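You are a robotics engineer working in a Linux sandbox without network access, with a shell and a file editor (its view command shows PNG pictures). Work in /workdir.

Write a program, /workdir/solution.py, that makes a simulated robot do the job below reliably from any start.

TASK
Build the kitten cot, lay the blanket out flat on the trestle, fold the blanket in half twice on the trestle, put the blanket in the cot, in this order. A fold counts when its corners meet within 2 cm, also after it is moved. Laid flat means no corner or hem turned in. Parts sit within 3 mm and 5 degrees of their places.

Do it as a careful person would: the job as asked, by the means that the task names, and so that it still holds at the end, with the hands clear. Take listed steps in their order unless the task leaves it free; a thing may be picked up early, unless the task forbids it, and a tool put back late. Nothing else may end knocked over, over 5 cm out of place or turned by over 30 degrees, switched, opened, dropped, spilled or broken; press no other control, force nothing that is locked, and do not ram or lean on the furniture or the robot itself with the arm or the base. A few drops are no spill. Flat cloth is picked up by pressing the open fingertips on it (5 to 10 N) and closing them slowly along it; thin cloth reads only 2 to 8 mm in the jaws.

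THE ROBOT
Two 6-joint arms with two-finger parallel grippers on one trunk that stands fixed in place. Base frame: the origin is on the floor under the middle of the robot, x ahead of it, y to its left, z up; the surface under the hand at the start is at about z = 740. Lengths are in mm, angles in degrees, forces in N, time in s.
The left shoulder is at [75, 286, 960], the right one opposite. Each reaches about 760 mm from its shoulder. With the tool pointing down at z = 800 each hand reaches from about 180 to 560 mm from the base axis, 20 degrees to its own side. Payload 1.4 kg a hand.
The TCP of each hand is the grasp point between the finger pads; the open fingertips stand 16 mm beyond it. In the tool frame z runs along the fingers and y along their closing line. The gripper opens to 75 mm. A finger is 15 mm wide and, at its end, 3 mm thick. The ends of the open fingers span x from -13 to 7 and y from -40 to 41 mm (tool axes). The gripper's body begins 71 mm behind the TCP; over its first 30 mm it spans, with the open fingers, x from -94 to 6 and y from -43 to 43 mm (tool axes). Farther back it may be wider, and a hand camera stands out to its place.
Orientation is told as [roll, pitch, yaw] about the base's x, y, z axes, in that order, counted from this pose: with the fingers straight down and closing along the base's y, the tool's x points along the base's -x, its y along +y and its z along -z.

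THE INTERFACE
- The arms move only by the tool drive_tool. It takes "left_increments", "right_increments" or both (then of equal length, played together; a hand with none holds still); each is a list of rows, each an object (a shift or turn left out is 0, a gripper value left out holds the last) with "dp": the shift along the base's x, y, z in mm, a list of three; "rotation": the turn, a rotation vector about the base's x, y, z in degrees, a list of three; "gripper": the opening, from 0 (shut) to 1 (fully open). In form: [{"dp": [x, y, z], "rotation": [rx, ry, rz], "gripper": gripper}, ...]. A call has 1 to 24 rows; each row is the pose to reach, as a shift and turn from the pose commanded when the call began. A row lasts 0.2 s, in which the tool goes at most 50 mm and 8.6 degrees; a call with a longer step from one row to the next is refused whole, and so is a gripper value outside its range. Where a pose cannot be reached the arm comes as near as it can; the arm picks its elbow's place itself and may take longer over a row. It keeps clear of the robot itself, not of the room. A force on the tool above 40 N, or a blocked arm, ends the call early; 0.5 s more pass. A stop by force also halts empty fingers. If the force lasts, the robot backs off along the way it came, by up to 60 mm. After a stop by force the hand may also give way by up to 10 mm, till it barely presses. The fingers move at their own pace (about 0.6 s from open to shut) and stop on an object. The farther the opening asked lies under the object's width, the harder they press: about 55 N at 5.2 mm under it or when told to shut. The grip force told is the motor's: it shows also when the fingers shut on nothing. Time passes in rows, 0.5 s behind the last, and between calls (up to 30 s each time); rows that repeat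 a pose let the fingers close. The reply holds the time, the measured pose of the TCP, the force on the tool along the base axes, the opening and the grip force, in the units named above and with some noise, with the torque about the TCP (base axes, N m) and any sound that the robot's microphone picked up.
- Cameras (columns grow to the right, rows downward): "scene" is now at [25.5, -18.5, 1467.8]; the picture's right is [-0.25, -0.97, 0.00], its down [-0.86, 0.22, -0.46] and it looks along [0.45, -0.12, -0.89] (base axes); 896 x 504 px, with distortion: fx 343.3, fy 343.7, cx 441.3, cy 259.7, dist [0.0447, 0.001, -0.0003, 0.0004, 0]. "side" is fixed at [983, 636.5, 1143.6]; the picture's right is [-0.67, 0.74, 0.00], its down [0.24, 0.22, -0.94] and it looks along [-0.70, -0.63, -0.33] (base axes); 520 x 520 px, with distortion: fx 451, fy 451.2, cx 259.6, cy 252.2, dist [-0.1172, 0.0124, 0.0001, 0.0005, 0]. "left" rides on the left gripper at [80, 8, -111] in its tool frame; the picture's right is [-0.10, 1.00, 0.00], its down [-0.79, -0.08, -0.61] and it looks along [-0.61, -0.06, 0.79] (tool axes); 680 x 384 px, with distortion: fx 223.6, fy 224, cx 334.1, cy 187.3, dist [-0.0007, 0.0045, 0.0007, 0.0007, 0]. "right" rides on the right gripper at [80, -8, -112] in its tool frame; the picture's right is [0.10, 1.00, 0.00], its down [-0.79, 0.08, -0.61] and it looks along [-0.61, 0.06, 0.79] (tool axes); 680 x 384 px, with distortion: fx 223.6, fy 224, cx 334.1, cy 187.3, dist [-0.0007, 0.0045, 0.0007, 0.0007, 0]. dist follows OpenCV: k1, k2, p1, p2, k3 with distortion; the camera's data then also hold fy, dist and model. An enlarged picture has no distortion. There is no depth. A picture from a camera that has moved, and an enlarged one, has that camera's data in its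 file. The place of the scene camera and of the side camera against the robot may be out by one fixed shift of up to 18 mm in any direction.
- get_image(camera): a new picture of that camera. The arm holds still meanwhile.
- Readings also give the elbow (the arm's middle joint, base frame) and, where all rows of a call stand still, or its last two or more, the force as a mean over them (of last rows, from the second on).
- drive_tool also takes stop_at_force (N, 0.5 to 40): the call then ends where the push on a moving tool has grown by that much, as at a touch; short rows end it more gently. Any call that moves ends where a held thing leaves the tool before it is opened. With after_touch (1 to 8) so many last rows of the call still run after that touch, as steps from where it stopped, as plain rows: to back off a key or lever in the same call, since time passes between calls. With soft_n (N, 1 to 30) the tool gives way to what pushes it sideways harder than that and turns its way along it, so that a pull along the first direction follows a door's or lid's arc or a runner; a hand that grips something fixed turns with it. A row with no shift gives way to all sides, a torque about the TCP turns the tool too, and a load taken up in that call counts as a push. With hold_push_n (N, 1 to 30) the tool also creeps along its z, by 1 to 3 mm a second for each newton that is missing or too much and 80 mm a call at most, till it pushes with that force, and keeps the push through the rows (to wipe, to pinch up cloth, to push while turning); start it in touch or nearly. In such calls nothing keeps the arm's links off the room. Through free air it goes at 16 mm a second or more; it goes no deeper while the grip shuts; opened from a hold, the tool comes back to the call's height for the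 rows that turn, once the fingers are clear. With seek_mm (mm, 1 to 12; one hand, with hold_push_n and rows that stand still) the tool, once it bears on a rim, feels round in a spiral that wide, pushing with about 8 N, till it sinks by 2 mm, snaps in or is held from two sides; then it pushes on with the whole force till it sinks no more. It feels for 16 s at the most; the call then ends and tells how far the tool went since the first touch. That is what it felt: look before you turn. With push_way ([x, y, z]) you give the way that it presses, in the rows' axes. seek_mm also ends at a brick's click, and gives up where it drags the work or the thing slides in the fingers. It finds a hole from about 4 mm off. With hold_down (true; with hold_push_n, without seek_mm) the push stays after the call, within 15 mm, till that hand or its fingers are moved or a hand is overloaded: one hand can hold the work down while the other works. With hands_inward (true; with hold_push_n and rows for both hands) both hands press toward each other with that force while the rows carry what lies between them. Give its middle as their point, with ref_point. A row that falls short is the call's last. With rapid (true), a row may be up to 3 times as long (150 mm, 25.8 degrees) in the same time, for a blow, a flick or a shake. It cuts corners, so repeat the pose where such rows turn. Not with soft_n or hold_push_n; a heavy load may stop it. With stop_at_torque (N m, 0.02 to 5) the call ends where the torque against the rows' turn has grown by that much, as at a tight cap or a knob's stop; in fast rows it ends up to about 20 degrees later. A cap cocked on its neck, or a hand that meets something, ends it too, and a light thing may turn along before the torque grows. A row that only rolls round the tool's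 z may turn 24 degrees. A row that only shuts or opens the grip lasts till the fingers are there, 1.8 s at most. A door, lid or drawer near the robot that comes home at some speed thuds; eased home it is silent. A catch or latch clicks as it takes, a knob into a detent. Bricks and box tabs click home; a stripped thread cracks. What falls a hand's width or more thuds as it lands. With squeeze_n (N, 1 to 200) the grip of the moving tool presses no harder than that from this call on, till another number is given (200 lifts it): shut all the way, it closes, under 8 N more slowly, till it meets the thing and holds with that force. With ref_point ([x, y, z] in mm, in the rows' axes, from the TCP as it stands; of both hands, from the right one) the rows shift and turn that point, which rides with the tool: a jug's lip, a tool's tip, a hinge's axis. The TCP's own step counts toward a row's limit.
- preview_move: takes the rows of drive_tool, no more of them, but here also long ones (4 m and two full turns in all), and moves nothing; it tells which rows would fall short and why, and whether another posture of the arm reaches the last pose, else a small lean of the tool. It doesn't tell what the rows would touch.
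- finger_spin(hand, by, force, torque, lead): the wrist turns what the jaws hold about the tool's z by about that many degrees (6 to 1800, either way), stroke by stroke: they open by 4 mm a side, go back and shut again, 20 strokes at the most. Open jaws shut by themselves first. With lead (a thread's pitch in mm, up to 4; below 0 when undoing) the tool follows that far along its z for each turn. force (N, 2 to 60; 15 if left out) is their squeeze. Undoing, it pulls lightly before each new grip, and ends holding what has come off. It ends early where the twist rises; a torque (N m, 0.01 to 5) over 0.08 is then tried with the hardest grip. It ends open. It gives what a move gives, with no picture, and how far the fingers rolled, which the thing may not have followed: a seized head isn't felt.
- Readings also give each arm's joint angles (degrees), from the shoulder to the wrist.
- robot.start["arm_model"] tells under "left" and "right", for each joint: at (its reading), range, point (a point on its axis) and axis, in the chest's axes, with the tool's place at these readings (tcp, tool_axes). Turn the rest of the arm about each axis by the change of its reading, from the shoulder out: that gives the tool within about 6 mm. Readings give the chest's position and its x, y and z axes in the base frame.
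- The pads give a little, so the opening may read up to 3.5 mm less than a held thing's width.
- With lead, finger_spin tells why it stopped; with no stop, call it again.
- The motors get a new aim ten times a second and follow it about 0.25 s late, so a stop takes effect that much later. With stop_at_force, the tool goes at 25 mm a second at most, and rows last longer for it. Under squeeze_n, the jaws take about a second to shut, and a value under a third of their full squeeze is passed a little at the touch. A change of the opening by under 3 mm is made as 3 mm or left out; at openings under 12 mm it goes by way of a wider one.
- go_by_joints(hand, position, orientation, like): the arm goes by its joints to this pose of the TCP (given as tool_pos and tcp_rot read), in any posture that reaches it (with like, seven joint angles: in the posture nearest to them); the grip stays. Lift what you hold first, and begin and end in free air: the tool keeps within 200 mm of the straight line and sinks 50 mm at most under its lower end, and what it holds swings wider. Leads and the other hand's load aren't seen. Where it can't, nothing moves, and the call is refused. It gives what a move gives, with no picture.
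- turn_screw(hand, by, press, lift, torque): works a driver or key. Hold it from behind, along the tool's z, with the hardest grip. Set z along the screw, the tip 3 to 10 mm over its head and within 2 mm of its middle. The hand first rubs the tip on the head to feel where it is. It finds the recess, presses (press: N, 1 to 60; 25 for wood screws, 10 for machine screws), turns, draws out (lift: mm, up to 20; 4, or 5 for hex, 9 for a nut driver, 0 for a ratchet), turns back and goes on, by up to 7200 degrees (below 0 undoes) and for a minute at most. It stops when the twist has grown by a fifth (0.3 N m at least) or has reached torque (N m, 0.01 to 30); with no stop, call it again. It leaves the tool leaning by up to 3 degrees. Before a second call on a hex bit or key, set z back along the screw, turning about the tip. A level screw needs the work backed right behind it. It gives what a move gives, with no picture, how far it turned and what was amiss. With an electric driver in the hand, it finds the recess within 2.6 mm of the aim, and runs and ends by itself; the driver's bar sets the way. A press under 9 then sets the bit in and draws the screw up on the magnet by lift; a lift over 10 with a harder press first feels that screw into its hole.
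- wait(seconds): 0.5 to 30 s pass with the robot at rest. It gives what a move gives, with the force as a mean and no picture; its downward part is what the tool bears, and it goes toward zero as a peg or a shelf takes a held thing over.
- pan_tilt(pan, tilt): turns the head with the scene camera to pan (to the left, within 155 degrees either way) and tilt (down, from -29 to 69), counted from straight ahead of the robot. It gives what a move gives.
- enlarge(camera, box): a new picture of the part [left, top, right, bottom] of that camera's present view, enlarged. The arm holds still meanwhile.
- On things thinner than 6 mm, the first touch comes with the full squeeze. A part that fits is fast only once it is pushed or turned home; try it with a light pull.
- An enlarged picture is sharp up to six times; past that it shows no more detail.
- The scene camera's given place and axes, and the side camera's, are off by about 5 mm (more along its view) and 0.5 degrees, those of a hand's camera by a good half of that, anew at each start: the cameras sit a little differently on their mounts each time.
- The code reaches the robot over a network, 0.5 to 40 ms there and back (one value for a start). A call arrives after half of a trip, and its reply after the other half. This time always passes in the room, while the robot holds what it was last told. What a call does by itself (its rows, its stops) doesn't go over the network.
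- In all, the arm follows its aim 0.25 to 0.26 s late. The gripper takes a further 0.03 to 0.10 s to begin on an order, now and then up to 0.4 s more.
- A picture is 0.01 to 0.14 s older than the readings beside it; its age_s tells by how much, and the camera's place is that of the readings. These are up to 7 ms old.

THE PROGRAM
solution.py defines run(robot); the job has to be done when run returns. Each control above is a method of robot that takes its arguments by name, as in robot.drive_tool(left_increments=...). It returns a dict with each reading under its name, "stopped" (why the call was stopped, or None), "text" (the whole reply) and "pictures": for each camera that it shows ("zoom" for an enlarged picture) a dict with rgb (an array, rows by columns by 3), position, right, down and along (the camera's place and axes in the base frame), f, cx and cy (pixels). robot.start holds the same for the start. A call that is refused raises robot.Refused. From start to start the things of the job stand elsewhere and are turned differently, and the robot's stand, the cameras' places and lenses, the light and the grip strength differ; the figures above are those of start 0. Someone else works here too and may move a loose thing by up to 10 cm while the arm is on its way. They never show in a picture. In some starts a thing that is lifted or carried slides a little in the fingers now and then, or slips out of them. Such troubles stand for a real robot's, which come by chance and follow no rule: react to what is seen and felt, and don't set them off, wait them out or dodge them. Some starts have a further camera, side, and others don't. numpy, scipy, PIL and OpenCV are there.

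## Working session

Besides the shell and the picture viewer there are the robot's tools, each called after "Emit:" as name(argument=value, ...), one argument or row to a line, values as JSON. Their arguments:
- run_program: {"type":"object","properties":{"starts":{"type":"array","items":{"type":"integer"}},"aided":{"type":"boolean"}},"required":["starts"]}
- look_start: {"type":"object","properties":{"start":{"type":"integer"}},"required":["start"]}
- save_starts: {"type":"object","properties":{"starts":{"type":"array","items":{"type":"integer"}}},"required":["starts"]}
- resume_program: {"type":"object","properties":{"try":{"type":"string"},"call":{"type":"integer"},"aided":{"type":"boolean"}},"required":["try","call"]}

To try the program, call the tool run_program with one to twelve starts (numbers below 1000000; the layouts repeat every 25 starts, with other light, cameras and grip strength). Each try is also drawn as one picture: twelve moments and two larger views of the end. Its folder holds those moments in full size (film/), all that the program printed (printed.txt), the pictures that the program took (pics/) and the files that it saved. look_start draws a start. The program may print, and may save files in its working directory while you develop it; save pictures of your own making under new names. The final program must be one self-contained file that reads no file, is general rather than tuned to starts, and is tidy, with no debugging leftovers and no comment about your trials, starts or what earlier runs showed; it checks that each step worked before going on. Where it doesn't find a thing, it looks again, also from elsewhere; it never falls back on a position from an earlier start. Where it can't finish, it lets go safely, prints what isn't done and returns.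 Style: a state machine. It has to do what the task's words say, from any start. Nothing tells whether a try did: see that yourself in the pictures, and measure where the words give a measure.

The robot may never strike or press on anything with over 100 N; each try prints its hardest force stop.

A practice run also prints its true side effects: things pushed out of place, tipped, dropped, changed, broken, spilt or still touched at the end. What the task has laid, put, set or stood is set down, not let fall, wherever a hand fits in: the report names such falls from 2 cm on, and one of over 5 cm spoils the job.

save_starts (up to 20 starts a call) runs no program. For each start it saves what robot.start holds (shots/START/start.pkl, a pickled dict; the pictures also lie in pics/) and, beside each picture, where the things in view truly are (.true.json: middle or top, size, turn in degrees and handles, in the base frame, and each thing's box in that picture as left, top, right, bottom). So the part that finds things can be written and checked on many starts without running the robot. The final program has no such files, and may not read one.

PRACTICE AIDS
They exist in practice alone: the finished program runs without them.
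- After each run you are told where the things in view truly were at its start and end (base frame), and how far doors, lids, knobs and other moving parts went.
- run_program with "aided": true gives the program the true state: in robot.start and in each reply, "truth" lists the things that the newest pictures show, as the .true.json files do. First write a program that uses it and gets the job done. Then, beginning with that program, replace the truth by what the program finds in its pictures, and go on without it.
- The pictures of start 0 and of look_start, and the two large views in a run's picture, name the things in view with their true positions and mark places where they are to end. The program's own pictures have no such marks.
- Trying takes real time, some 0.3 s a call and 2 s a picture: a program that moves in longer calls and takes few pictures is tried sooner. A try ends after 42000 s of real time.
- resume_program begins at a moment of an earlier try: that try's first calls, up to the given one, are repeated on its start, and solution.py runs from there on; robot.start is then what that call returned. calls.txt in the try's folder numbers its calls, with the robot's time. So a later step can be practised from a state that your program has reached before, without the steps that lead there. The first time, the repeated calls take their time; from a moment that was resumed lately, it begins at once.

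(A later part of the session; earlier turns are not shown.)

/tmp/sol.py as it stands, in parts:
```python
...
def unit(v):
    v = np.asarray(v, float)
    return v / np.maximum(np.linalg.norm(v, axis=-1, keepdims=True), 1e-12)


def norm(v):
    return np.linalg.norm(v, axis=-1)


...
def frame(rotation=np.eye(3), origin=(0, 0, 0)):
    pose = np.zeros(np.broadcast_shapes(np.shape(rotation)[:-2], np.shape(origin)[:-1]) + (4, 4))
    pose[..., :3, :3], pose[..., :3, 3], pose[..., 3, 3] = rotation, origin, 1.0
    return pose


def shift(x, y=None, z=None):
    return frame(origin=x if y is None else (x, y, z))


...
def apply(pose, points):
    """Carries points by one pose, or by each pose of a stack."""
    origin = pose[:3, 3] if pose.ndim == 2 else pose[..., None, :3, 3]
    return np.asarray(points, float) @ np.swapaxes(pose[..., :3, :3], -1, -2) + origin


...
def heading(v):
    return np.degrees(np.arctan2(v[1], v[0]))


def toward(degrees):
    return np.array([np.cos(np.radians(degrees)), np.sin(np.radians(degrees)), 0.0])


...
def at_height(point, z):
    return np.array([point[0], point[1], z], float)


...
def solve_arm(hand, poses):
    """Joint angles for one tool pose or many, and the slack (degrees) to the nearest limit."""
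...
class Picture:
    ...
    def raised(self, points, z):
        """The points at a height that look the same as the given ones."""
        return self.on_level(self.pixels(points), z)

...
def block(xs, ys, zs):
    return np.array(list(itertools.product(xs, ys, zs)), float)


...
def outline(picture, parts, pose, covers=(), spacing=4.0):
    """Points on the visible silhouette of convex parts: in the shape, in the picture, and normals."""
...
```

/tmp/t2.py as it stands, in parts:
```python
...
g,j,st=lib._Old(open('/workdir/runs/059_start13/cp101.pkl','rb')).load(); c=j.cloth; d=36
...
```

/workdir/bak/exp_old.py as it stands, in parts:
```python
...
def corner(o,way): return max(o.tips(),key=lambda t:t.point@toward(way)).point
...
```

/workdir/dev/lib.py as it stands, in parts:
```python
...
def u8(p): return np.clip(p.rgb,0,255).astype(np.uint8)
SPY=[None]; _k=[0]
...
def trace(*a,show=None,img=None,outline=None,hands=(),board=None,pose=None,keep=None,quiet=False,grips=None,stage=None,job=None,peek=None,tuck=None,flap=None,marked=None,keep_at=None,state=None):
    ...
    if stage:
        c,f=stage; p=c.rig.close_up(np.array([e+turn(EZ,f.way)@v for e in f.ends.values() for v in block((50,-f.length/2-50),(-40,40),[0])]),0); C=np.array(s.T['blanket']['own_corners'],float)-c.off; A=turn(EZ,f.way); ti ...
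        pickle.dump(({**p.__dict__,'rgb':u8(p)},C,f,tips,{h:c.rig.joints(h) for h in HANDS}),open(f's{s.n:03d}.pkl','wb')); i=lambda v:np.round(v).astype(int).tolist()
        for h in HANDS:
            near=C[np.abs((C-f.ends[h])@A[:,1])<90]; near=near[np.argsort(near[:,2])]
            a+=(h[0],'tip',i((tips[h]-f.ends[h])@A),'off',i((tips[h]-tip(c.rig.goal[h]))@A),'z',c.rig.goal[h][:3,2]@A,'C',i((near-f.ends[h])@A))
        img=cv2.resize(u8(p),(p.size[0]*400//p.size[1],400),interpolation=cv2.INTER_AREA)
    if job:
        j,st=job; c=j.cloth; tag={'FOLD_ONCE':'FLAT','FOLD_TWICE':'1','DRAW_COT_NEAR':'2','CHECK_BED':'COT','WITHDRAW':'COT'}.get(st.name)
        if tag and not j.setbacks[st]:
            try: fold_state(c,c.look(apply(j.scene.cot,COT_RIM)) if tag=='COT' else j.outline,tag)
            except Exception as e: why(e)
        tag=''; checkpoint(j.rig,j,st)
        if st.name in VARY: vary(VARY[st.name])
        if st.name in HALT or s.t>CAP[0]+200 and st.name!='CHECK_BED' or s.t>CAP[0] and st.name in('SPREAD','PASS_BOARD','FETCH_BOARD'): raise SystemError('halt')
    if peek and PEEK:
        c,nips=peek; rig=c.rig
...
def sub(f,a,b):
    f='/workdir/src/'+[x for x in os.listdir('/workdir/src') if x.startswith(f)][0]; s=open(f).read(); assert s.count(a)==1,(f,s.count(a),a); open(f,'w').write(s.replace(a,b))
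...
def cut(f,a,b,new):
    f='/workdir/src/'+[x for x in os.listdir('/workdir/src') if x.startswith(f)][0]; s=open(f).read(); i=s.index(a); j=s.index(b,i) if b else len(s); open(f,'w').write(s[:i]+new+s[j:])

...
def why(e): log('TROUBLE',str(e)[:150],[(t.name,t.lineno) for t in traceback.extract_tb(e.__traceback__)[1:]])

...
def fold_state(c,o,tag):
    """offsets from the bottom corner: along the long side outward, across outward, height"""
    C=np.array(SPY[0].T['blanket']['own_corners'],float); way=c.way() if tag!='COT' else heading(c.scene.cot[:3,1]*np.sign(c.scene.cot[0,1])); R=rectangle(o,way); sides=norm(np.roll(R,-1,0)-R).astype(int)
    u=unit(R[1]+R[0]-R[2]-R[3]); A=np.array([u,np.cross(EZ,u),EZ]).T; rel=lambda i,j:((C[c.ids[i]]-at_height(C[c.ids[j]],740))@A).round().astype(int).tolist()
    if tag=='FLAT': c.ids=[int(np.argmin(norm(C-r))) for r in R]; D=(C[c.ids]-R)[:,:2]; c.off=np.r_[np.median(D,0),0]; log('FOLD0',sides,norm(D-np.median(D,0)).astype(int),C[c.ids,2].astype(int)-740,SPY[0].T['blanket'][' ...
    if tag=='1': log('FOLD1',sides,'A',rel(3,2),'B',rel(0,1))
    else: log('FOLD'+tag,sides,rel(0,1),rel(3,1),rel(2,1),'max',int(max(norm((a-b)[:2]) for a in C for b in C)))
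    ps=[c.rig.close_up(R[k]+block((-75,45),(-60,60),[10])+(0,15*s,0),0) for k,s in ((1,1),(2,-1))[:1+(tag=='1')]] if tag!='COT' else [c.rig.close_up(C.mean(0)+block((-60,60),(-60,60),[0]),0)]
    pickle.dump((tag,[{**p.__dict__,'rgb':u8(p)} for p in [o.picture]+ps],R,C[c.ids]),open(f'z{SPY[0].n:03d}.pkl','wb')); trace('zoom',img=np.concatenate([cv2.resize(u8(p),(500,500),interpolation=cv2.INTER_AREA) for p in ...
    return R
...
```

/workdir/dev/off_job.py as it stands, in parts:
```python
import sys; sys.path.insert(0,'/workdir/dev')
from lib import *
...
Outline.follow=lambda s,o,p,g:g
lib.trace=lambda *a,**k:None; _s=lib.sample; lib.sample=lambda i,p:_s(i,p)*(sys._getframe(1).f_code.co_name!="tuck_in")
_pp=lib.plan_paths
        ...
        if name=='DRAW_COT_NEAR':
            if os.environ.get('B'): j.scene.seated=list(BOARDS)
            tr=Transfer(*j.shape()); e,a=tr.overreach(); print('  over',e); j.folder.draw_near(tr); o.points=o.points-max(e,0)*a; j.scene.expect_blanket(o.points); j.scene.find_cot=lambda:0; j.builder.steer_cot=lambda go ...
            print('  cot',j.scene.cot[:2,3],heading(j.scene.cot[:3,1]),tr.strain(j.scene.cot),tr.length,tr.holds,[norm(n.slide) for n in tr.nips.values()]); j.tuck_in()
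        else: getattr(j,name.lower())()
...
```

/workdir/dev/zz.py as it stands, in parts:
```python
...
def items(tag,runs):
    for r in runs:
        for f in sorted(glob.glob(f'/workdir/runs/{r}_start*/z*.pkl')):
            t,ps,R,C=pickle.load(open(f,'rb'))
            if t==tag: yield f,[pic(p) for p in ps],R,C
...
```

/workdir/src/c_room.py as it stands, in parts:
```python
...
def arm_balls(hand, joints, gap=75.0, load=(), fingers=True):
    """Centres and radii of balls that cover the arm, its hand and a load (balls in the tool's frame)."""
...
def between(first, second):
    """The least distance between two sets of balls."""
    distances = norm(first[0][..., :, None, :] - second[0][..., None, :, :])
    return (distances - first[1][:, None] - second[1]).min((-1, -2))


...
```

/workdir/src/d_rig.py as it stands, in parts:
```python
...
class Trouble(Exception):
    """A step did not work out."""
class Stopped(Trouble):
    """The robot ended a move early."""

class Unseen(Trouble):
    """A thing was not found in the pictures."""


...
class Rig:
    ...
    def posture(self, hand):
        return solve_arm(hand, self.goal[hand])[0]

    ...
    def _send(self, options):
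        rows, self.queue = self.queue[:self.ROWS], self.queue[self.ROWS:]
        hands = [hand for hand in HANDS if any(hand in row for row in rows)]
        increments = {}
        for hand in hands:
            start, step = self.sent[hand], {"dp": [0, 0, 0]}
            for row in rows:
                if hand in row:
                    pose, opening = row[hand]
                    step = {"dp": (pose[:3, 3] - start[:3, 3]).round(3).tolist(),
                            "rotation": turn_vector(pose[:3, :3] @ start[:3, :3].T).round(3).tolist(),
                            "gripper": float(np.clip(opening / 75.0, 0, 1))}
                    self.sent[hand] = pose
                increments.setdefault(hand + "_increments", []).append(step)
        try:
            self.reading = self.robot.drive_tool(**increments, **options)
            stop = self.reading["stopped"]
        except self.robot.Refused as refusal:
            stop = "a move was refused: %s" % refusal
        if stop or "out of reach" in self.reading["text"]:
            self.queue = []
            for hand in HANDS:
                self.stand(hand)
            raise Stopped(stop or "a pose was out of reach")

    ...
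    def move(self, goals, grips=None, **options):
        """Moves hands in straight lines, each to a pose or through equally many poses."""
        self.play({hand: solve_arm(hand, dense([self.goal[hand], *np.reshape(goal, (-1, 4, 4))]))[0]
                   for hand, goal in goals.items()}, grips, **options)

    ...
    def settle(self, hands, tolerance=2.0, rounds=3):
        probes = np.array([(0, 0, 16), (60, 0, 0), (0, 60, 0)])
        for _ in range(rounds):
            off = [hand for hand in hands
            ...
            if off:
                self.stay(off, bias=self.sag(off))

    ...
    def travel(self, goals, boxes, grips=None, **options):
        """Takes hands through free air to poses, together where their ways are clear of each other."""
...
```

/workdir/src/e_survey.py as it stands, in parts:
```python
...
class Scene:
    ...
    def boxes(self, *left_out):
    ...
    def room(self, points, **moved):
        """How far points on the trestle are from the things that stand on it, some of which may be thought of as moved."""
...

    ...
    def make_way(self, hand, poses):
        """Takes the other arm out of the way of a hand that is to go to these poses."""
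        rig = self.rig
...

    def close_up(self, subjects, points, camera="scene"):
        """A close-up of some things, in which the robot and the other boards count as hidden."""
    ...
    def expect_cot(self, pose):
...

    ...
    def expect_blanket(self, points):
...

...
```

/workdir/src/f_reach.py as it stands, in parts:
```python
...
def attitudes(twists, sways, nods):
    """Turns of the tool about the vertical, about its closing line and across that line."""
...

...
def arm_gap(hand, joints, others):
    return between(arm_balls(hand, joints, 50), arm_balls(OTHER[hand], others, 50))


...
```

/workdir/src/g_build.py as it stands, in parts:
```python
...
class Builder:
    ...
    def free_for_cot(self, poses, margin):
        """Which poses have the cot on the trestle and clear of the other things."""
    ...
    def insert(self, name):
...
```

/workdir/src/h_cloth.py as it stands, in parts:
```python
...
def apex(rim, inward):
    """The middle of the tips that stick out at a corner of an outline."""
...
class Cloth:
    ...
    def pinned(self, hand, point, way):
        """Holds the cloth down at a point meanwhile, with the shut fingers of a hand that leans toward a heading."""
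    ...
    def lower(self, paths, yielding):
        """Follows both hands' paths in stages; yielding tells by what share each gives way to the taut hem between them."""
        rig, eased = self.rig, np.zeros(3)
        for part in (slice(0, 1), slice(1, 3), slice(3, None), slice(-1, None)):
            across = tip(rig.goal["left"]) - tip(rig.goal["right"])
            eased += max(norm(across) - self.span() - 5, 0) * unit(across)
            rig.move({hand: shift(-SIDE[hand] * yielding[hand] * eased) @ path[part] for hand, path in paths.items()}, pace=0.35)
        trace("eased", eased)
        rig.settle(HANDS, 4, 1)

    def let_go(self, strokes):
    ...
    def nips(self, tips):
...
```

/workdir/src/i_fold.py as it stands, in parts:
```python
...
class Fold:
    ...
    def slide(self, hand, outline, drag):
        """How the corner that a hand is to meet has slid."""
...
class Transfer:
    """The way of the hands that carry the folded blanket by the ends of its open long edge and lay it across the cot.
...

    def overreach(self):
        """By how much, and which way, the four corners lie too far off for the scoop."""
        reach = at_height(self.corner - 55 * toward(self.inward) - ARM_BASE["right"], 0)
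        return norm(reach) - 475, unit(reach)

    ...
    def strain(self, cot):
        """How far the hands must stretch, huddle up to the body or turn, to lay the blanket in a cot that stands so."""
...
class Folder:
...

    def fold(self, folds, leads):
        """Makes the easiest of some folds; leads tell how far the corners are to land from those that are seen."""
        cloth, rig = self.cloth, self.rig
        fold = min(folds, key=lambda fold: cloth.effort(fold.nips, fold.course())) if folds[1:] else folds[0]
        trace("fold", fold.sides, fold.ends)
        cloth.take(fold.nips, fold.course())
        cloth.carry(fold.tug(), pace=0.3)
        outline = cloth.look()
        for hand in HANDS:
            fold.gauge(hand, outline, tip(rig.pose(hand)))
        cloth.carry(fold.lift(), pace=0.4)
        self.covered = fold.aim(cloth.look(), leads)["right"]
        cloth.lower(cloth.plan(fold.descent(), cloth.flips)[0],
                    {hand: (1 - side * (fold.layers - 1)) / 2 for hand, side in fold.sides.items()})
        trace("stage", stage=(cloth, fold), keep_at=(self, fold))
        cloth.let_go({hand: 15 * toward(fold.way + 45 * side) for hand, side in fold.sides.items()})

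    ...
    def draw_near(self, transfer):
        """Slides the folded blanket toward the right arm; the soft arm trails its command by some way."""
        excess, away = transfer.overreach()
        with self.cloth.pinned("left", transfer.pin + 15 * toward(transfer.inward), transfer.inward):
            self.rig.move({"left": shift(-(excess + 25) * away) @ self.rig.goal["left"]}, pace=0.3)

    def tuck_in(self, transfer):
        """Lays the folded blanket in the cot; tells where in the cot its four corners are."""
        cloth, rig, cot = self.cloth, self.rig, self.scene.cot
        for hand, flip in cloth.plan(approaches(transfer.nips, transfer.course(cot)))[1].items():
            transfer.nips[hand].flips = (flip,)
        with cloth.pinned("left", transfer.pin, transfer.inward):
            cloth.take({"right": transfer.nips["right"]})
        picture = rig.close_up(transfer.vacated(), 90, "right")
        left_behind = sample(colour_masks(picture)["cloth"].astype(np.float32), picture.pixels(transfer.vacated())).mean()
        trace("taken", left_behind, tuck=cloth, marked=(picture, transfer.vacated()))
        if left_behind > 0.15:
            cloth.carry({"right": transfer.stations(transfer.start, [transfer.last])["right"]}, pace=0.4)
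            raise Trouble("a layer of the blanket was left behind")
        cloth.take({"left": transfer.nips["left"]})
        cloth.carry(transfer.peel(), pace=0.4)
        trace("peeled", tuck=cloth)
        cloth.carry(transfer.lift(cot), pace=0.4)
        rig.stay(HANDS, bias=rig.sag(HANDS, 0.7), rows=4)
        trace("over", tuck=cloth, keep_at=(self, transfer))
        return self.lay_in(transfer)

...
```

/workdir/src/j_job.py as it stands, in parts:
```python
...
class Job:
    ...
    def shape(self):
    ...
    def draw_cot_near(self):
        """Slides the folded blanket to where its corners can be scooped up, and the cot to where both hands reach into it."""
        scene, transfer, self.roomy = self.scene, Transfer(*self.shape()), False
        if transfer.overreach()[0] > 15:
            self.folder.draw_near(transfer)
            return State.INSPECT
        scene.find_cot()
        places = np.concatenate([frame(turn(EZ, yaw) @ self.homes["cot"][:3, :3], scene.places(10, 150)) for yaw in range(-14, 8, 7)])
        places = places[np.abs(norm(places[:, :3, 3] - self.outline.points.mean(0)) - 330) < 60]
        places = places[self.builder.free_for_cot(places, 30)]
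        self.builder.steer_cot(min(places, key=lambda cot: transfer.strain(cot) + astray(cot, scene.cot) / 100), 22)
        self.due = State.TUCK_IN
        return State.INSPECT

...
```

View /tmp/m.png

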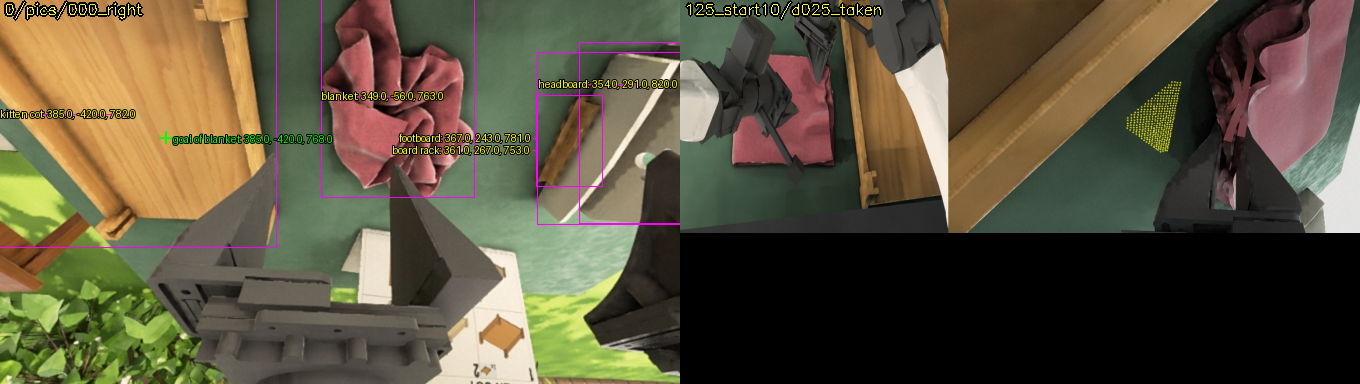

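```bash
cd /workdir && cat > /tmp/e.py <<'E'
import sys; sys.path.insert(0,'/workdir/dev')
from lib import *
cut('i','    def overreach','    def bed','''    def slide(self):
        """The slide that brings the four corners within reach of the scoop and leaves room for the cot on their right."""
        reach = at_height(self.corner - 55 * toward(self.inward) - ARM_BASE["right"], 0)
        wanted = np.maximum(reach, 230 * EY)
        return wanted * min(475 / norm(wanted), 1) - reach

''')
cut('i','        """Slides the folded blanket toward','    def tuck_in','''        """Slides the folded blanket over the trestle; the soft arm trails its command by some way."""
        with self.cloth.pinned("left", transfer.pin + 15 * toward(transfer.inward), transfer.inward):
            self.rig.move({"left": shift(transfer.slide() + 25 * unit(transfer.slide())) @ self.rig.goal["left"]}, pace=0.3)

''')
sub('i','transfer.pin + 15 * toward(transfer.inward), transfer.inward','transfer.corner + 130 * toward(transfer.inward), transfer.inward')
sub('j','if transfer.overreach()[0] > 15:','if norm(transfer.slide()) > 15 and scene.room(self.outline.points + transfer.slide()).min() > 10:')
sub('j','''        places = places[np.abs(norm(places[:, :3, 3] - self.outline.points.mean(0)) - 330) < 60]
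        places = places[self.builder.free_for_cot(places, 30)]
''','''        places = places[np.abs(transfer.corner[1] - places[:, 1, 3] - 250) < 45]
        places = places[self.builder.free_for_cot(places, 30)]
''')
sub('i','''    def fold(self, folds, leads):''','''    def peer(self, hand, corner, slant):
        """A close-up of a corner by a hand's camera, from above and so far aside for each mm of height."""
        rig, view = self.rig, self.rig.hand_views[hand]
        turns, heights = attitudes(range(-180, 180, 15), *[range(-72, 73, 12)] * 2)[1], np.arange(140, 330, 30)[:, None]
        poses = np.array([frame(turns, corner + height * (EZ + slant) - turns @ view.eye) for height in heights])
        pixels = view.pixels((corner - poses[..., None, :3, 3]) @ turns)[..., 0, :]
        costs = (((pixels - (335, 90)) / (140, 25)) ** 2).sum(-1) + heights / 100
        poses, costs = poses[costs < 8], costs[costs < 8]
        costs += strain(rig, hand, poses, self.scene.boxes(), 75, 20) + np.abs(solve_arm(hand, poses)[0] - rig.posture(hand)).max(1) / 100
        if not np.isfinite(costs.min()):
            raise Trouble("the blanket's corners can't be looked at")
        pose = poses[np.argmin(costs)]
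        trace("peer", hand, costs.min(), pose[:3, 3], pose[:3, 2])
        self.scene.make_way(hand, [pose])
        rig.travel({hand: pose}, self.scene.boxes(), {hand: 75})
        return rig.close_up(corner + block((-38, 38), (-38, 38), [0]), 0, hand)

    def fold(self, folds, leads):''')
sub('f','''    return between(arm_balls(hand, joints, 50), arm_balls(OTHER[hand], others, 50))
''','''    """How near the arms come to each other, counting the wider berth that the robot gives its wrists."""
    arms = arm_balls(hand, joints, 50), arm_balls(OTHER[hand], others, 50)
    for _, radii in arms:
        radii[len(LINK_BALLS) - 1] += 20
    return between(*arms)
''')
s=open('/workdir/dev/lib.py').read()
s=s.replace("""    return R
def whole""","""    if FOLDER[0]:
        fo=FOLDER[0]; z0=TABLE_Z+COT_FLOOR*(tag=='COT'); rim=o.picture.raised(o.points,z0+(6 if tag=='1' else 18)); w=heading(A[:,1]); out=[]
        for h,sd,t in {'1':[('left',1,(.4,.4)),('right',-1,(.6,.6))],'2':[('right',-1,t) for t in((.3,.3),(0,.6),(.6,.6))],'COT':[('right',-1,t) for t in((0,.1),(0,.45),(.25,.45))]}[tag]:
            k=at_height(apex(rim,w+180+45*sd),z0+(5 if tag=='1' else 12))
            try: p=fo.peer(h,k,A@(-sd*t[0],t[1],0)); out.append((sd,t,k,{**p.__dict__,'rgb':u8(p)}))
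            except Trouble as e: why(e)
        pickle.dump((tag,out,w,C[c.ids]),open(f'p{SPY[0].n:03d}.pkl','wb'))
    return R
FOLDER=[None]
def whole""")
s=s.replace("j,st=job; c=j.cloth;","j,st=job; c=j.cloth; FOLDER[0]=j.folder;")
open('/workdir/dev/lib.py','w').write(s)
s=open('/workdir/dev/off_job.py').read()
s=s.replace("e,a=tr.overreach(); print('  over',e); j.folder.draw_near(tr); o.points=o.points-max(e,0)*a;","e=tr.slide(); print('  over',e,j.scene.room(o.points+e).min()); norm(e)>15 and j.folder.draw_near(tr); o.points=o.points+e;").replace(",[norm(n.slide) for n in tr.nips.values()]); j.tuck_in()",",tr.corner); k=apply(j.scene.cot,j.folder.tuck_in(tr))+(57,-37,40); j.scene.expect_blanket(apply(j.scene.cot,COT_RIM)); j.folder.peer('right',k,np.array((.45,-.25,0)))")
s=s.replace("if os.environ.get('B'): j.scene.seated=list(BOARDS)","if os.environ.get('B'): j.scene.seated=list(BOARDS); j.scene.expect_cot(j.scene.cot)\n            j.folder.peer('right',Transfer(*j.shape()).corner,np.array((.6,-.6,0)))")
s=s.replace("lib.trace=lambda *a,**k:None","lib.trace=lambda *a,**k:a[0]=='peer' and print(' ',*a)")
open('/workdir/dev/off_job.py','w').write(s)
E
python3 /tmp/e.py; B=1 python3 dev/off_job.py 125 DRAW_COT_NEAR 24 10 104 15 19 | cut -c1-200 | grep -v "plan [134] "; python3 dev/off_job.py 125 FOLD_TWICE 0 10 16 19 24 104 | cut -c1-260 | grep -v "plan [134] "
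```

```text
24 DRAW_COT_NEAR 222
  peer right 4.766472050885908 [ 552.3 -166.7  840.4] [ 0.1  0.4 -0.9]
  over [-29.3 134.8   0. ] -28.584129601764346
  cot [ 382.6 -257. ] 0.26748543664553226 1.5137648224963551 210.18872464220345 {'left': array([ 42.1, -88.4,   0. ]), 'right': array([60.7, 88.2,  0. ])} [444.9 -47.5 740. ]
  plan 7 inf
the blanket is out of reach [('tuck_in', 266), ('plan', 113)]
10 DRAW_COT_NEAR 117
  peer right 4.820918609586281 [559.  -78.8 840.3] [ 0.1  0.4 -0.9]
  over [-36.4  42.    0. ] 181.0927143548975
  cot [ 378.  -520.3] -0.9930065775102495 43.42271269591638 204.38561791047596 {'left': array([ 39.5, -89.5,  -0. ]), 'right': array([62.4, 92. , -0. ])} [444.9 -51.6 740. ]
  plan 7 inf
the blanket is out of reach [('tuck_in', 266), ('plan', 113)]
104 DRAW_COT_NEAR 120
  peer right 5.365917946645446 [607.4 -47.2 867.1] [ 0.2  0.7 -0.7]
  over [-73.1  11.4   0. ] 175.18087995440473
  cot [ 431.5 -469.2] -0.5398667015830416 35.34145799100696 221.00450937146098 {'left': array([ 55.1, -91.2,   0. ]), 'right': array([61.8, 92. ,  0. ])} [456.4 -62.4 740. ]
  plan 7 inf
the blanket is out of reach [('tuck_in', 266), ('plan', 113)]
15 DRAW_COT_NEAR 203
  peer right 5.310677206401794 [591.6 -59.  867.2] [ 0.2  0.7 -0.7]
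  over [-59.3  29.    0. ] 147.339223654996
  cot [ 481.  -511.4] 0.3832975750931698 56.54866482422255 215.47575385947556 {'left': array([ 42.8, -94.4,   0. ]), 'right': array([63.7, 94.4,  0. ])} [454.1 -57.  740. ]
  plan 7 inf
the blanket is out of reach [('tuck_in', 266), ('plan', 113)]
19 DRAW_COT_NEAR 110
  peer right 5.271896623857968 [601.4 -53.3 867.4] [ 0.2  0.7 -0.7]
  over [-68.   19.2   0. ] 137.79442640412424
  cot [ 431.2 -663.3] 0.005367460456383627 120.4505957030577 208.27090762340245 {'left': array([ 47.6, -87.6,   0. ]), 'right': array([53.8, 94.5,  0. ])} [455.2 -60.9 740. ]
  plan 7 inf
the blanket is out of reach [('tuck_in', 266), ('plan', 113)]
0 FOLD_TWICE 122
  plan 7 30.7 ('l', 1, [479, -15, 763], [-0.1, -0.2, -1.0], [0, 0, 10, -15, 0, 15, 15], [-34, -34, -30, -10, 2, 55, 92]) ('r', 1, [353, -21, 763], [0.4, 0.4, -0.8], [15, 10, 10, 45, 30, -15, 0], [-1, -6, -5, -35, -57, -70, -76])
  plan 7 inf
  plan 7 30.7 ('l', 1, [479, -15, 763], [-0.1, -0.2, -1.0], [0, 0, 10, -15, 0, 15, 15], [-34, -34, -30, -10, 2, 55, 92]) ('r', 1, [353, -21, 763], [0.4, 0.4, -0.8], [15, 10, 10, 45, 30, -15, 0], [-1, -6, -5, -35, -57, -70, -76])
  plan 5 11.9 ('l', 1, [482, -25, 762], [-0.2, -0.4, -0.9], [0, 0, 0, 0, 15], [10, 21, 39, 51, 89]) ('r', 1, [337, -18, 763], [0.3, 0.3, -0.9], [15, 0, -15, -15, 0], [-65, -64, -75, -80, -78])
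10 FOLD_TWICE 93
  plan 7 30.8 ('l', 1, [488, -57, 763], [-0.0, -0.4, -0.9], [0, 0, 10, -15, 30, 15, 15], [-29, -31, -25, -9, 28, 52, 86]) ('r', 1, [357, -53, 762], [0.1, 0.6, -0.8], [0, 0, 0, 30, 0, 0, 15], [-18, -16, -14, -52, -64, -54, -54])
  plan 7 inf
  plan 7 30.8 ('l', 1, [488, -57, 763], [-0.0, -0.4, -0.9], [0, 0, 10, -15, 30, 15, 15], [-29, -31, -25, -9, 28, 52, 86]) ('r', 1, [357, -53, 762], [0.1, 0.6, -0.8], [0, 0, 0, 30, 0, 0, 15], [-18, -16, -14, -52, -64, -54, -54])
  plan 5 16.4 ('l', 1, [490, -68, 763], [-0.2, -0.6, -0.8], [15, 0, 0, 15, 30], [19, 20, 36, 59, 102]) ('r', 1, [342, -49, 763], [0.1, 0.4, -0.9], [15, 0, 0, 0, 0], [-60, -60, -61, -66, -73])
16 FOLD_TWICE 115
  plan 7 32.0 ('l', 1, [486, -16, 762], [0.0, -0.3, -1.0], [0, 0, 10, -15, 30, 0, 0], [-34, -34, -29, -12, 24, 41, 72]) ('r', 1, [349, -17, 763], [0.2, 0.8, -0.6], [0, 0, 0, 45, -15, -15, 15], [-20, -16, -15, -48, -75, -68, -60])
  plan 7 inf
  plan 7 32.0 ('l', 1, [486, -16, 762], [0.0, -0.3, -1.0], [0, 0, 10, -15, 30, 0, 0], [-34, -34, -29, -12, 24, 41, 72]) ('r', 1, [349, -17, 763], [0.2, 0.8, -0.6], [0, 0, 0, 45, -15, -15, 15], [-20, -16, -15, -48, -75, -68, -60])
  plan 5 15.4 ('l', 1, [488, -26, 763], [-0.1, -0.2, -1.0], [0, 0, 0, 30, 30], [8, 16, 32, 76, 104]) ('r', 1, [334, -13, 762], [0.3, 0.3, -0.9], [45, 30, 0, -15, 0], [-4, -47, -69, -85, -83])
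19 FOLD_TWICE 86
  plan 7 36.0 ('l', 1, [494, -13, 763], [0.0, -0.3, -1.0], [0, 0, 10, -15, 30, 15, 0], [-35, -35, -30, -11, 25, 57, 73]) ('r', 1, [356, -18, 762], [0.2, 0.6, -0.7], [15, 0, 0, 30, -15, -45, -15], [-8, -15, -14, -52, -73, -91, -84])
  plan 7 inf
  plan 7 36.0 ('l', 1, [494, -13, 763], [0.0, -0.3, -1.0], [0, 0, 10, -15, 30, 15, 0], [-35, -35, -30, -11, 25, 57, 73]) ('r', 1, [356, -18, 762], [0.2, 0.6, -0.7], [15, 0, 0, 30, -15, -45, -15], [-8, -15, -14, -52, -73, -91, -84])
  plan 5 15.7 ('l', 1, [496, -24, 762], [-0.0, -0.2, -1.0], [0, 0, 0, 30, 30], [9, 18, 34, 77, 105]) ('r', 1, [341, -15, 763], [0.3, 0.3, -0.9], [45, 30, 0, -15, 0], [-3, -46, -67, -83, -80])
24 FOLD_TWICE 201
  plan 7 25.8 ('l', 1, [479, -152, 763], [0.2, -0.4, -0.9], [0, 0, 10, -15, 0, -15, 0], [-15, -16, -11, 7, 19, 45, 86]) ('r', 1, [349, -157, 763], [0.2, 0.6, -0.7], [0, 0, 0, 15, -15, -45, -15], [-9, -9, -7, -53, -64, -71, -56])
  plan 7 inf ('l', 0, [349, -157, 763], [0.4, 0.0, -0.9], [-15, 0, -30, 15, 15, 30, 45], [-93, -69, -104, -100, -104, -100, -110]) ('r', 1, [479, -152, 762], [-0.0, 0.4, -0.9], [-30, 40, 50, 30, 15, 0, -15], [-102, -47, -29, -25, -43, -4, 18])
  plan 7 25.8 ('l', 1, [479, -152, 763], [0.2, -0.4, -0.9], [0, 0, 10, -15, 0, -15, 0], [-15, -16, -11, 7, 19, 45, 86]) ('r', 1, [349, -157, 763], [0.2, 0.6, -0.7], [0, 0, 0, 15, -15, -45, -15], [-9, -9, -7, -53, -64, -71, -56])
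  plan 5 19.7 ('l', 1, [481, -163, 763], [0.3, -0.4, -0.9], [0, 15, 15, 15, 15], [27, 52, 72, 88, 103]) ('r', 1, [334, -154, 763], [0.4, 0.7, -0.6], [0, -15, -30, -14, 0], [-64, -62, -56, -44, -48])
104 FOLD_TWICE 97
  plan 7 36.7 ('l', 1, [492, -13, 763], [0.0, -0.3, -1.0], [0, 0, 10, -15, 30, 0, 0], [-35, -36, -30, -11, 26, 42, 73]) ('r', 1, [359, -18, 763], [0.2, 0.8, -0.6], [15, 10, 0, 45, -30, -30, 15], [-8, -6, -14, -47, -82, -77, -58])
  plan 7 inf
  plan 7 36.7 ('l', 1, [492, -13, 763], [0.0, -0.3, -1.0], [0, 0, 10, -15, 30, 0, 0], [-35, -36, -30, -11, 26, 42, 73]) ('r', 1, [359, -18, 763], [0.2, 0.8, -0.6], [15, 10, 0, 45, -30, -30, 15], [-8, -6, -14, -47, -82, -77, -58])
  plan 5 15.3 ('l', 1, [494, -24, 763], [-0.0, -0.2, -1.0], [0, 0, 0, 30, 30], [9, 17, 34, 77, 105]) ('r', 1, [344, -15, 763], [0.3, 0.3, -0.9], [45, 30, 0, 0, 0], [-3, -45, -67, -72, -80])
```

```bash
cd /workdir && cp bak/src_t/f_reach.py src/ && cat > /tmp/e.py <<'E'
import sys; sys.path.insert(0,'/workdir/dev')
from lib import *
sub('i','230 * EY','150 * EY')
sub('h','''            rig.move({hand: shift(-SIDE[hand] * yielding[hand] * eased) @ path[part] for hand, path in paths.items()}, pace=0.35)
        trace("eased", eased)
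        rig.settle(HANDS, 4, 1)
''','''            with contextlib.suppress(Short):
                rig.move({hand: shift(-SIDE[hand] * yielding[hand] * eased) @ path[part] for hand, path in paths.items()}, pace=0.35)
        trace("eased", eased)
        with contextlib.suppress(Short):
            rig.settle(HANDS, 4, 1)
''')
sub('d','''class Unseen''','''class Short(Stopped):
    """An arm did not get all the way."""


class Unseen''')
sub('d','raise Stopped(stop or "a pose was out of reach")','raise Stopped(stop) if stop else Short("a pose was out of reach")')
E
python3 /tmp/e.py; B=1 python3 dev/off_job.py 125 DRAW_COT_NEAR 24 10 104 15 19 | cut -c1-200 | grep -v "plan [134] "; cat dev/lays.py | head -30; python3 dev/lays.py 125 | awk '$1>440{s=($9+0>100||substr($9,3)+0>100)?"swing":"none"; n[s]++; if($NF=="OK")k[s]++} END{for(s in n)print s,k[s],n[s]}'
```

```text
24 DRAW_COT_NEAR 222
  peer right 4.766472050885908 [ 552.3 -166.7  840.4] [ 0.1  0.4 -0.9]
  over [-1.9 69.1  0. ] 31.73051460022149
  cot [ 372.6 -327. ] 0.26748543664553226 4.822640827049107 210.18872167533976 {'left': array([ 42.1, -88.4,   0. ]), 'right': array([60.7, 88.2,  0. ])} [ 472.  -112.6  740. ]
  plan 7 21.1 ('l', 1, [451, -235, 795], [0.5, -0.6, -0.6], [0, 0, 0, 15, 0, 0, 0], [-21, -23, -29, -43, -16, 0, 14]) ('r', 0, [433, -411, 790], [-0.1, 0.3, -1.0], [0, -10, -20, 0, -15, 0, 0], [42, 33
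  plan 5 4.5 ('l', 1, [451, -235, 795], [0.5, -0.6, -0.6], [0, 0, 0, 0, 0], [-16, -18, 0, 12, 14]) ('r', 0, [433, -411, 790], [-0.1, 0.3, -1.0], [-15, 0, 0, 0, 0], [95, 102, 93, 85, 86])
  peer right 5.69459451833644 [ 512.2 -546.4  826.4] [ 0.3  0.  -1. ]
10 DRAW_COT_NEAR 117
  peer right 4.820918609586281 [559.  -78.8 840.3] [ 0.1  0.4 -0.9]
  over [-15.8  -5.8   0. ] 186.69019950753722
  cot [ 383.8 -304.3] -0.10270734885056156 3.2657417960793595 204.38561342281588 {'left': array([ 39.5, -89.5,   0. ]), 'right': array([62.4, 92. ,  0. ])} [465.3 -98.8 740. ]
  plan 7 19.1 ('l', 1, [462, -211, 796], [0.4, -0.6, -0.6], [0, 0, 0, 15, 0, 0, 0], [-19, -23, -30, -41, -19, 0, 12]) ('r', 0, [439, -393, 790], [-0.2, 0.1, -1.0], [0, 0, -20, 0, -15, 0, 0], [42, 43, 
  plan 5 4.3 ('l', 1, [462, -211, 796], [0.4, -0.6, -0.6], [0, 0, 0, 0, 0], [-19, -19, 0, 11, 12]) ('r', 0, [439, -393, 790], [-0.2, 0.1, -1.0], [0, 0, 0, 0, 0], [103, 97, 88, 81, 78])
  peer right 4.679931422416259 [ 513.5 -517.   852. ] [ 0.1  0.1 -1. ]
104 DRAW_COT_NEAR 120
  peer right 5.365917946645446 [607.4 -47.2 867.1] [ 0.2  0.7 -0.7]
  over [-59.5 -21.8   0. ] 202.47702975348366
  cot [ 398.1 -306.8] -0.1556837348618915 4.296739543541008 221.00450943767203 {'left': array([ 55.1, -91.2,   0. ]), 'right': array([61.8, 92. ,  0. ])} [469.9 -95.3 740. ]
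  plan 7 20.9 ('l', 1, [469, -212, 795], [0.4, -0.7, -0.6], [0, 0, 0, 15, 0, 0, -15], [-27, -29, -36, -50, -18, -3, -6]) ('r', 0, [462, -395, 790], [-0.2, 0.0, -1.0], [0, -9, -20, 0, -14, 0, 15], [36,
  plan 5 4.7 ('l', 1, [469, -212, 795], [0.5, -0.5, -0.6], [0, 0, 0, 0, 0], [-18, -23, -3, 9, 4]) ('r', 0, [462, -395, 790], [-0.1, 0.3, -1.0], [0, 0, 0, 0, 0], [104, 100, 90, 82, 83])
  peer right 5.187512916930058 [ 536.8 -519.5  852.2] [ 0.1  0.1 -1. ]
15 DRAW_COT_NEAR 203
  peer right 5.310677206401794 [591.6 -59.  867.2] [ 0.2  0.7 -0.7]
  over [-41.4 -14.6   0. ] 191.09313607376671
  cot [ 450.6 -306. ] 0.3797814648147449 6.9380040875101585 215.47575673268517 {'left': array([ 42.8, -94.4,   0. ]), 'right': array([63.7, 94.4,  0. ])} [ 471.8 -100.2  740. ]
  plan 7 21.4 ('l', 1, [530, -208, 796], [0.7, -0.6, -0.4], [0, 0, 0, 15, 0, 0, 0], [-28, -30, -37, -52, -23, -12, -8]) ('r', 0, [511, -397, 790], [0.0, 0.0, -1.0], [0, -10, -20, 0, -15, 0, 0], [36, 2
  plan 5 6.3 ('l', 1, [530, -208, 796], [0.6, -0.6, -0.4], [0, 0, 0, 0, 0], [-23, -26, -5, 6, 1]) ('r', 0, [511, -397, 790], [0.0, 0.0, -1.0], [0, 0, 0, 0, 0], [102, 97, 89, 81, 77])
  peer right 5.566584276137272 [ 590.1 -531.6  826.3] [ 0.3  0.  -1. ]
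19 DRAW_COT_NEAR 110
  peer right 5.271896623857968 [601.4 -53.3 867.4] [ 0.2  0.7 -0.7]
  over [-52.5 -18.8   0. ] 175.72995797154016
  cot [ 405.1 -307.9] -0.017377107728377014 4.625155198684312 208.27098190377598 {'left': array([ 47.6, -87.6,   0. ]), 'right': array([53.8, 94.5,  0. ])} [470.6 -98.5 740. ]
  plan 7 21.0 ('l', 1, [477, -217, 795], [0.4, -0.6, -0.6], [0, 0, 0, 15, 0, 0, 0], [-26, -28, -35, -49, -18, -3, 11]) ('r', 0, [471, -399, 790], [-0.2, 0.0, -1.0], [0, -10, -20, 0, -14, 0, 15], [37, 
  plan 5 4.7 ('l', 1, [477, -217, 795], [0.4, -0.6, -0.6], [0, 0, 0, 0, 0], [-19, -23, -3, 9, 11]) ('r', 0, [471, -399, 790], [-0.2, 0.0, -1.0], [0, 0, 0, 0, 15], [104, 100, 90, 82, 92])
  peer right 5.202040089826033 [ 531.8 -515.4  822.3] [ 0.1  0.1 -1. ]
import sys; sys.path.insert(0,'/workdir/dev')
from lib import *
def told(r,h): return frame(Rotation.from_euler("xyz", r[h + "_tcp_rot"], True).as_matrix() @ DOWN, r[h + "_tool_pos"])
rows=[]
for d in [d for r in sys.argv[1:] for d in sorted(glob.glob(f'runs/{r}_start*'))]:
    P_=re.split(r'STATE ',open(d+'/log.txt').read()); CC={c[0]:c for c in calls(d)}
    for a,b,nx in zip(P_,P_[1:],P_[2:]):
        if a.startswith('SPREAD') and 'TROUBLE' not in a and a.count('taut')==1 and a.count('] pinched')==1:
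            m=re.search(r'\[(\d+) t=.*\] laid (.*)',a); n=int(m[1]); j=job_at(d,n); c=j.cloth; n0=int(re.search(r'\[(\d+) t=.*taut',a)[1])
            cs=lambda x:(lambda C:C[np.argsort(-C[:,0])])(c.local(np.array(eval(re.search(r'TRUE (\[\[.*\]\])',x)[1]))))
            C=cs(b); mf=re.search(r'misfit \[ *(\d+)\S* +\S+ +(\d+)',b); r=CC[n0+1][3]; j.rig.reading=r
            rows.append((int(re.search(r'taut \S+ (\d+)',a)[1]),d.split('start')[1],*re.findall(r'FOLDV (.*)',a),'hem',re.search(r'\] ([\d.]+) \[arr',m[2])[1][:3],'plan',[eval(x) for x in re.findall(r'array\((\[[^]]*\])',m[2])[2:]][0][::2],'got',[c.local(tip(j.rig.pose(h))).astype(int).tolist()[::2] for h in HANDS],'far',C[:2,0].astype(int),'near',C[2:,0].astype(int),mf and mf.groups(),'OK' if nx.startswith('FOLD') else '--'))
for r in sorted(rows,key=lambda r:r[0]): print(*r)
none 10 16
swing 4 9
```

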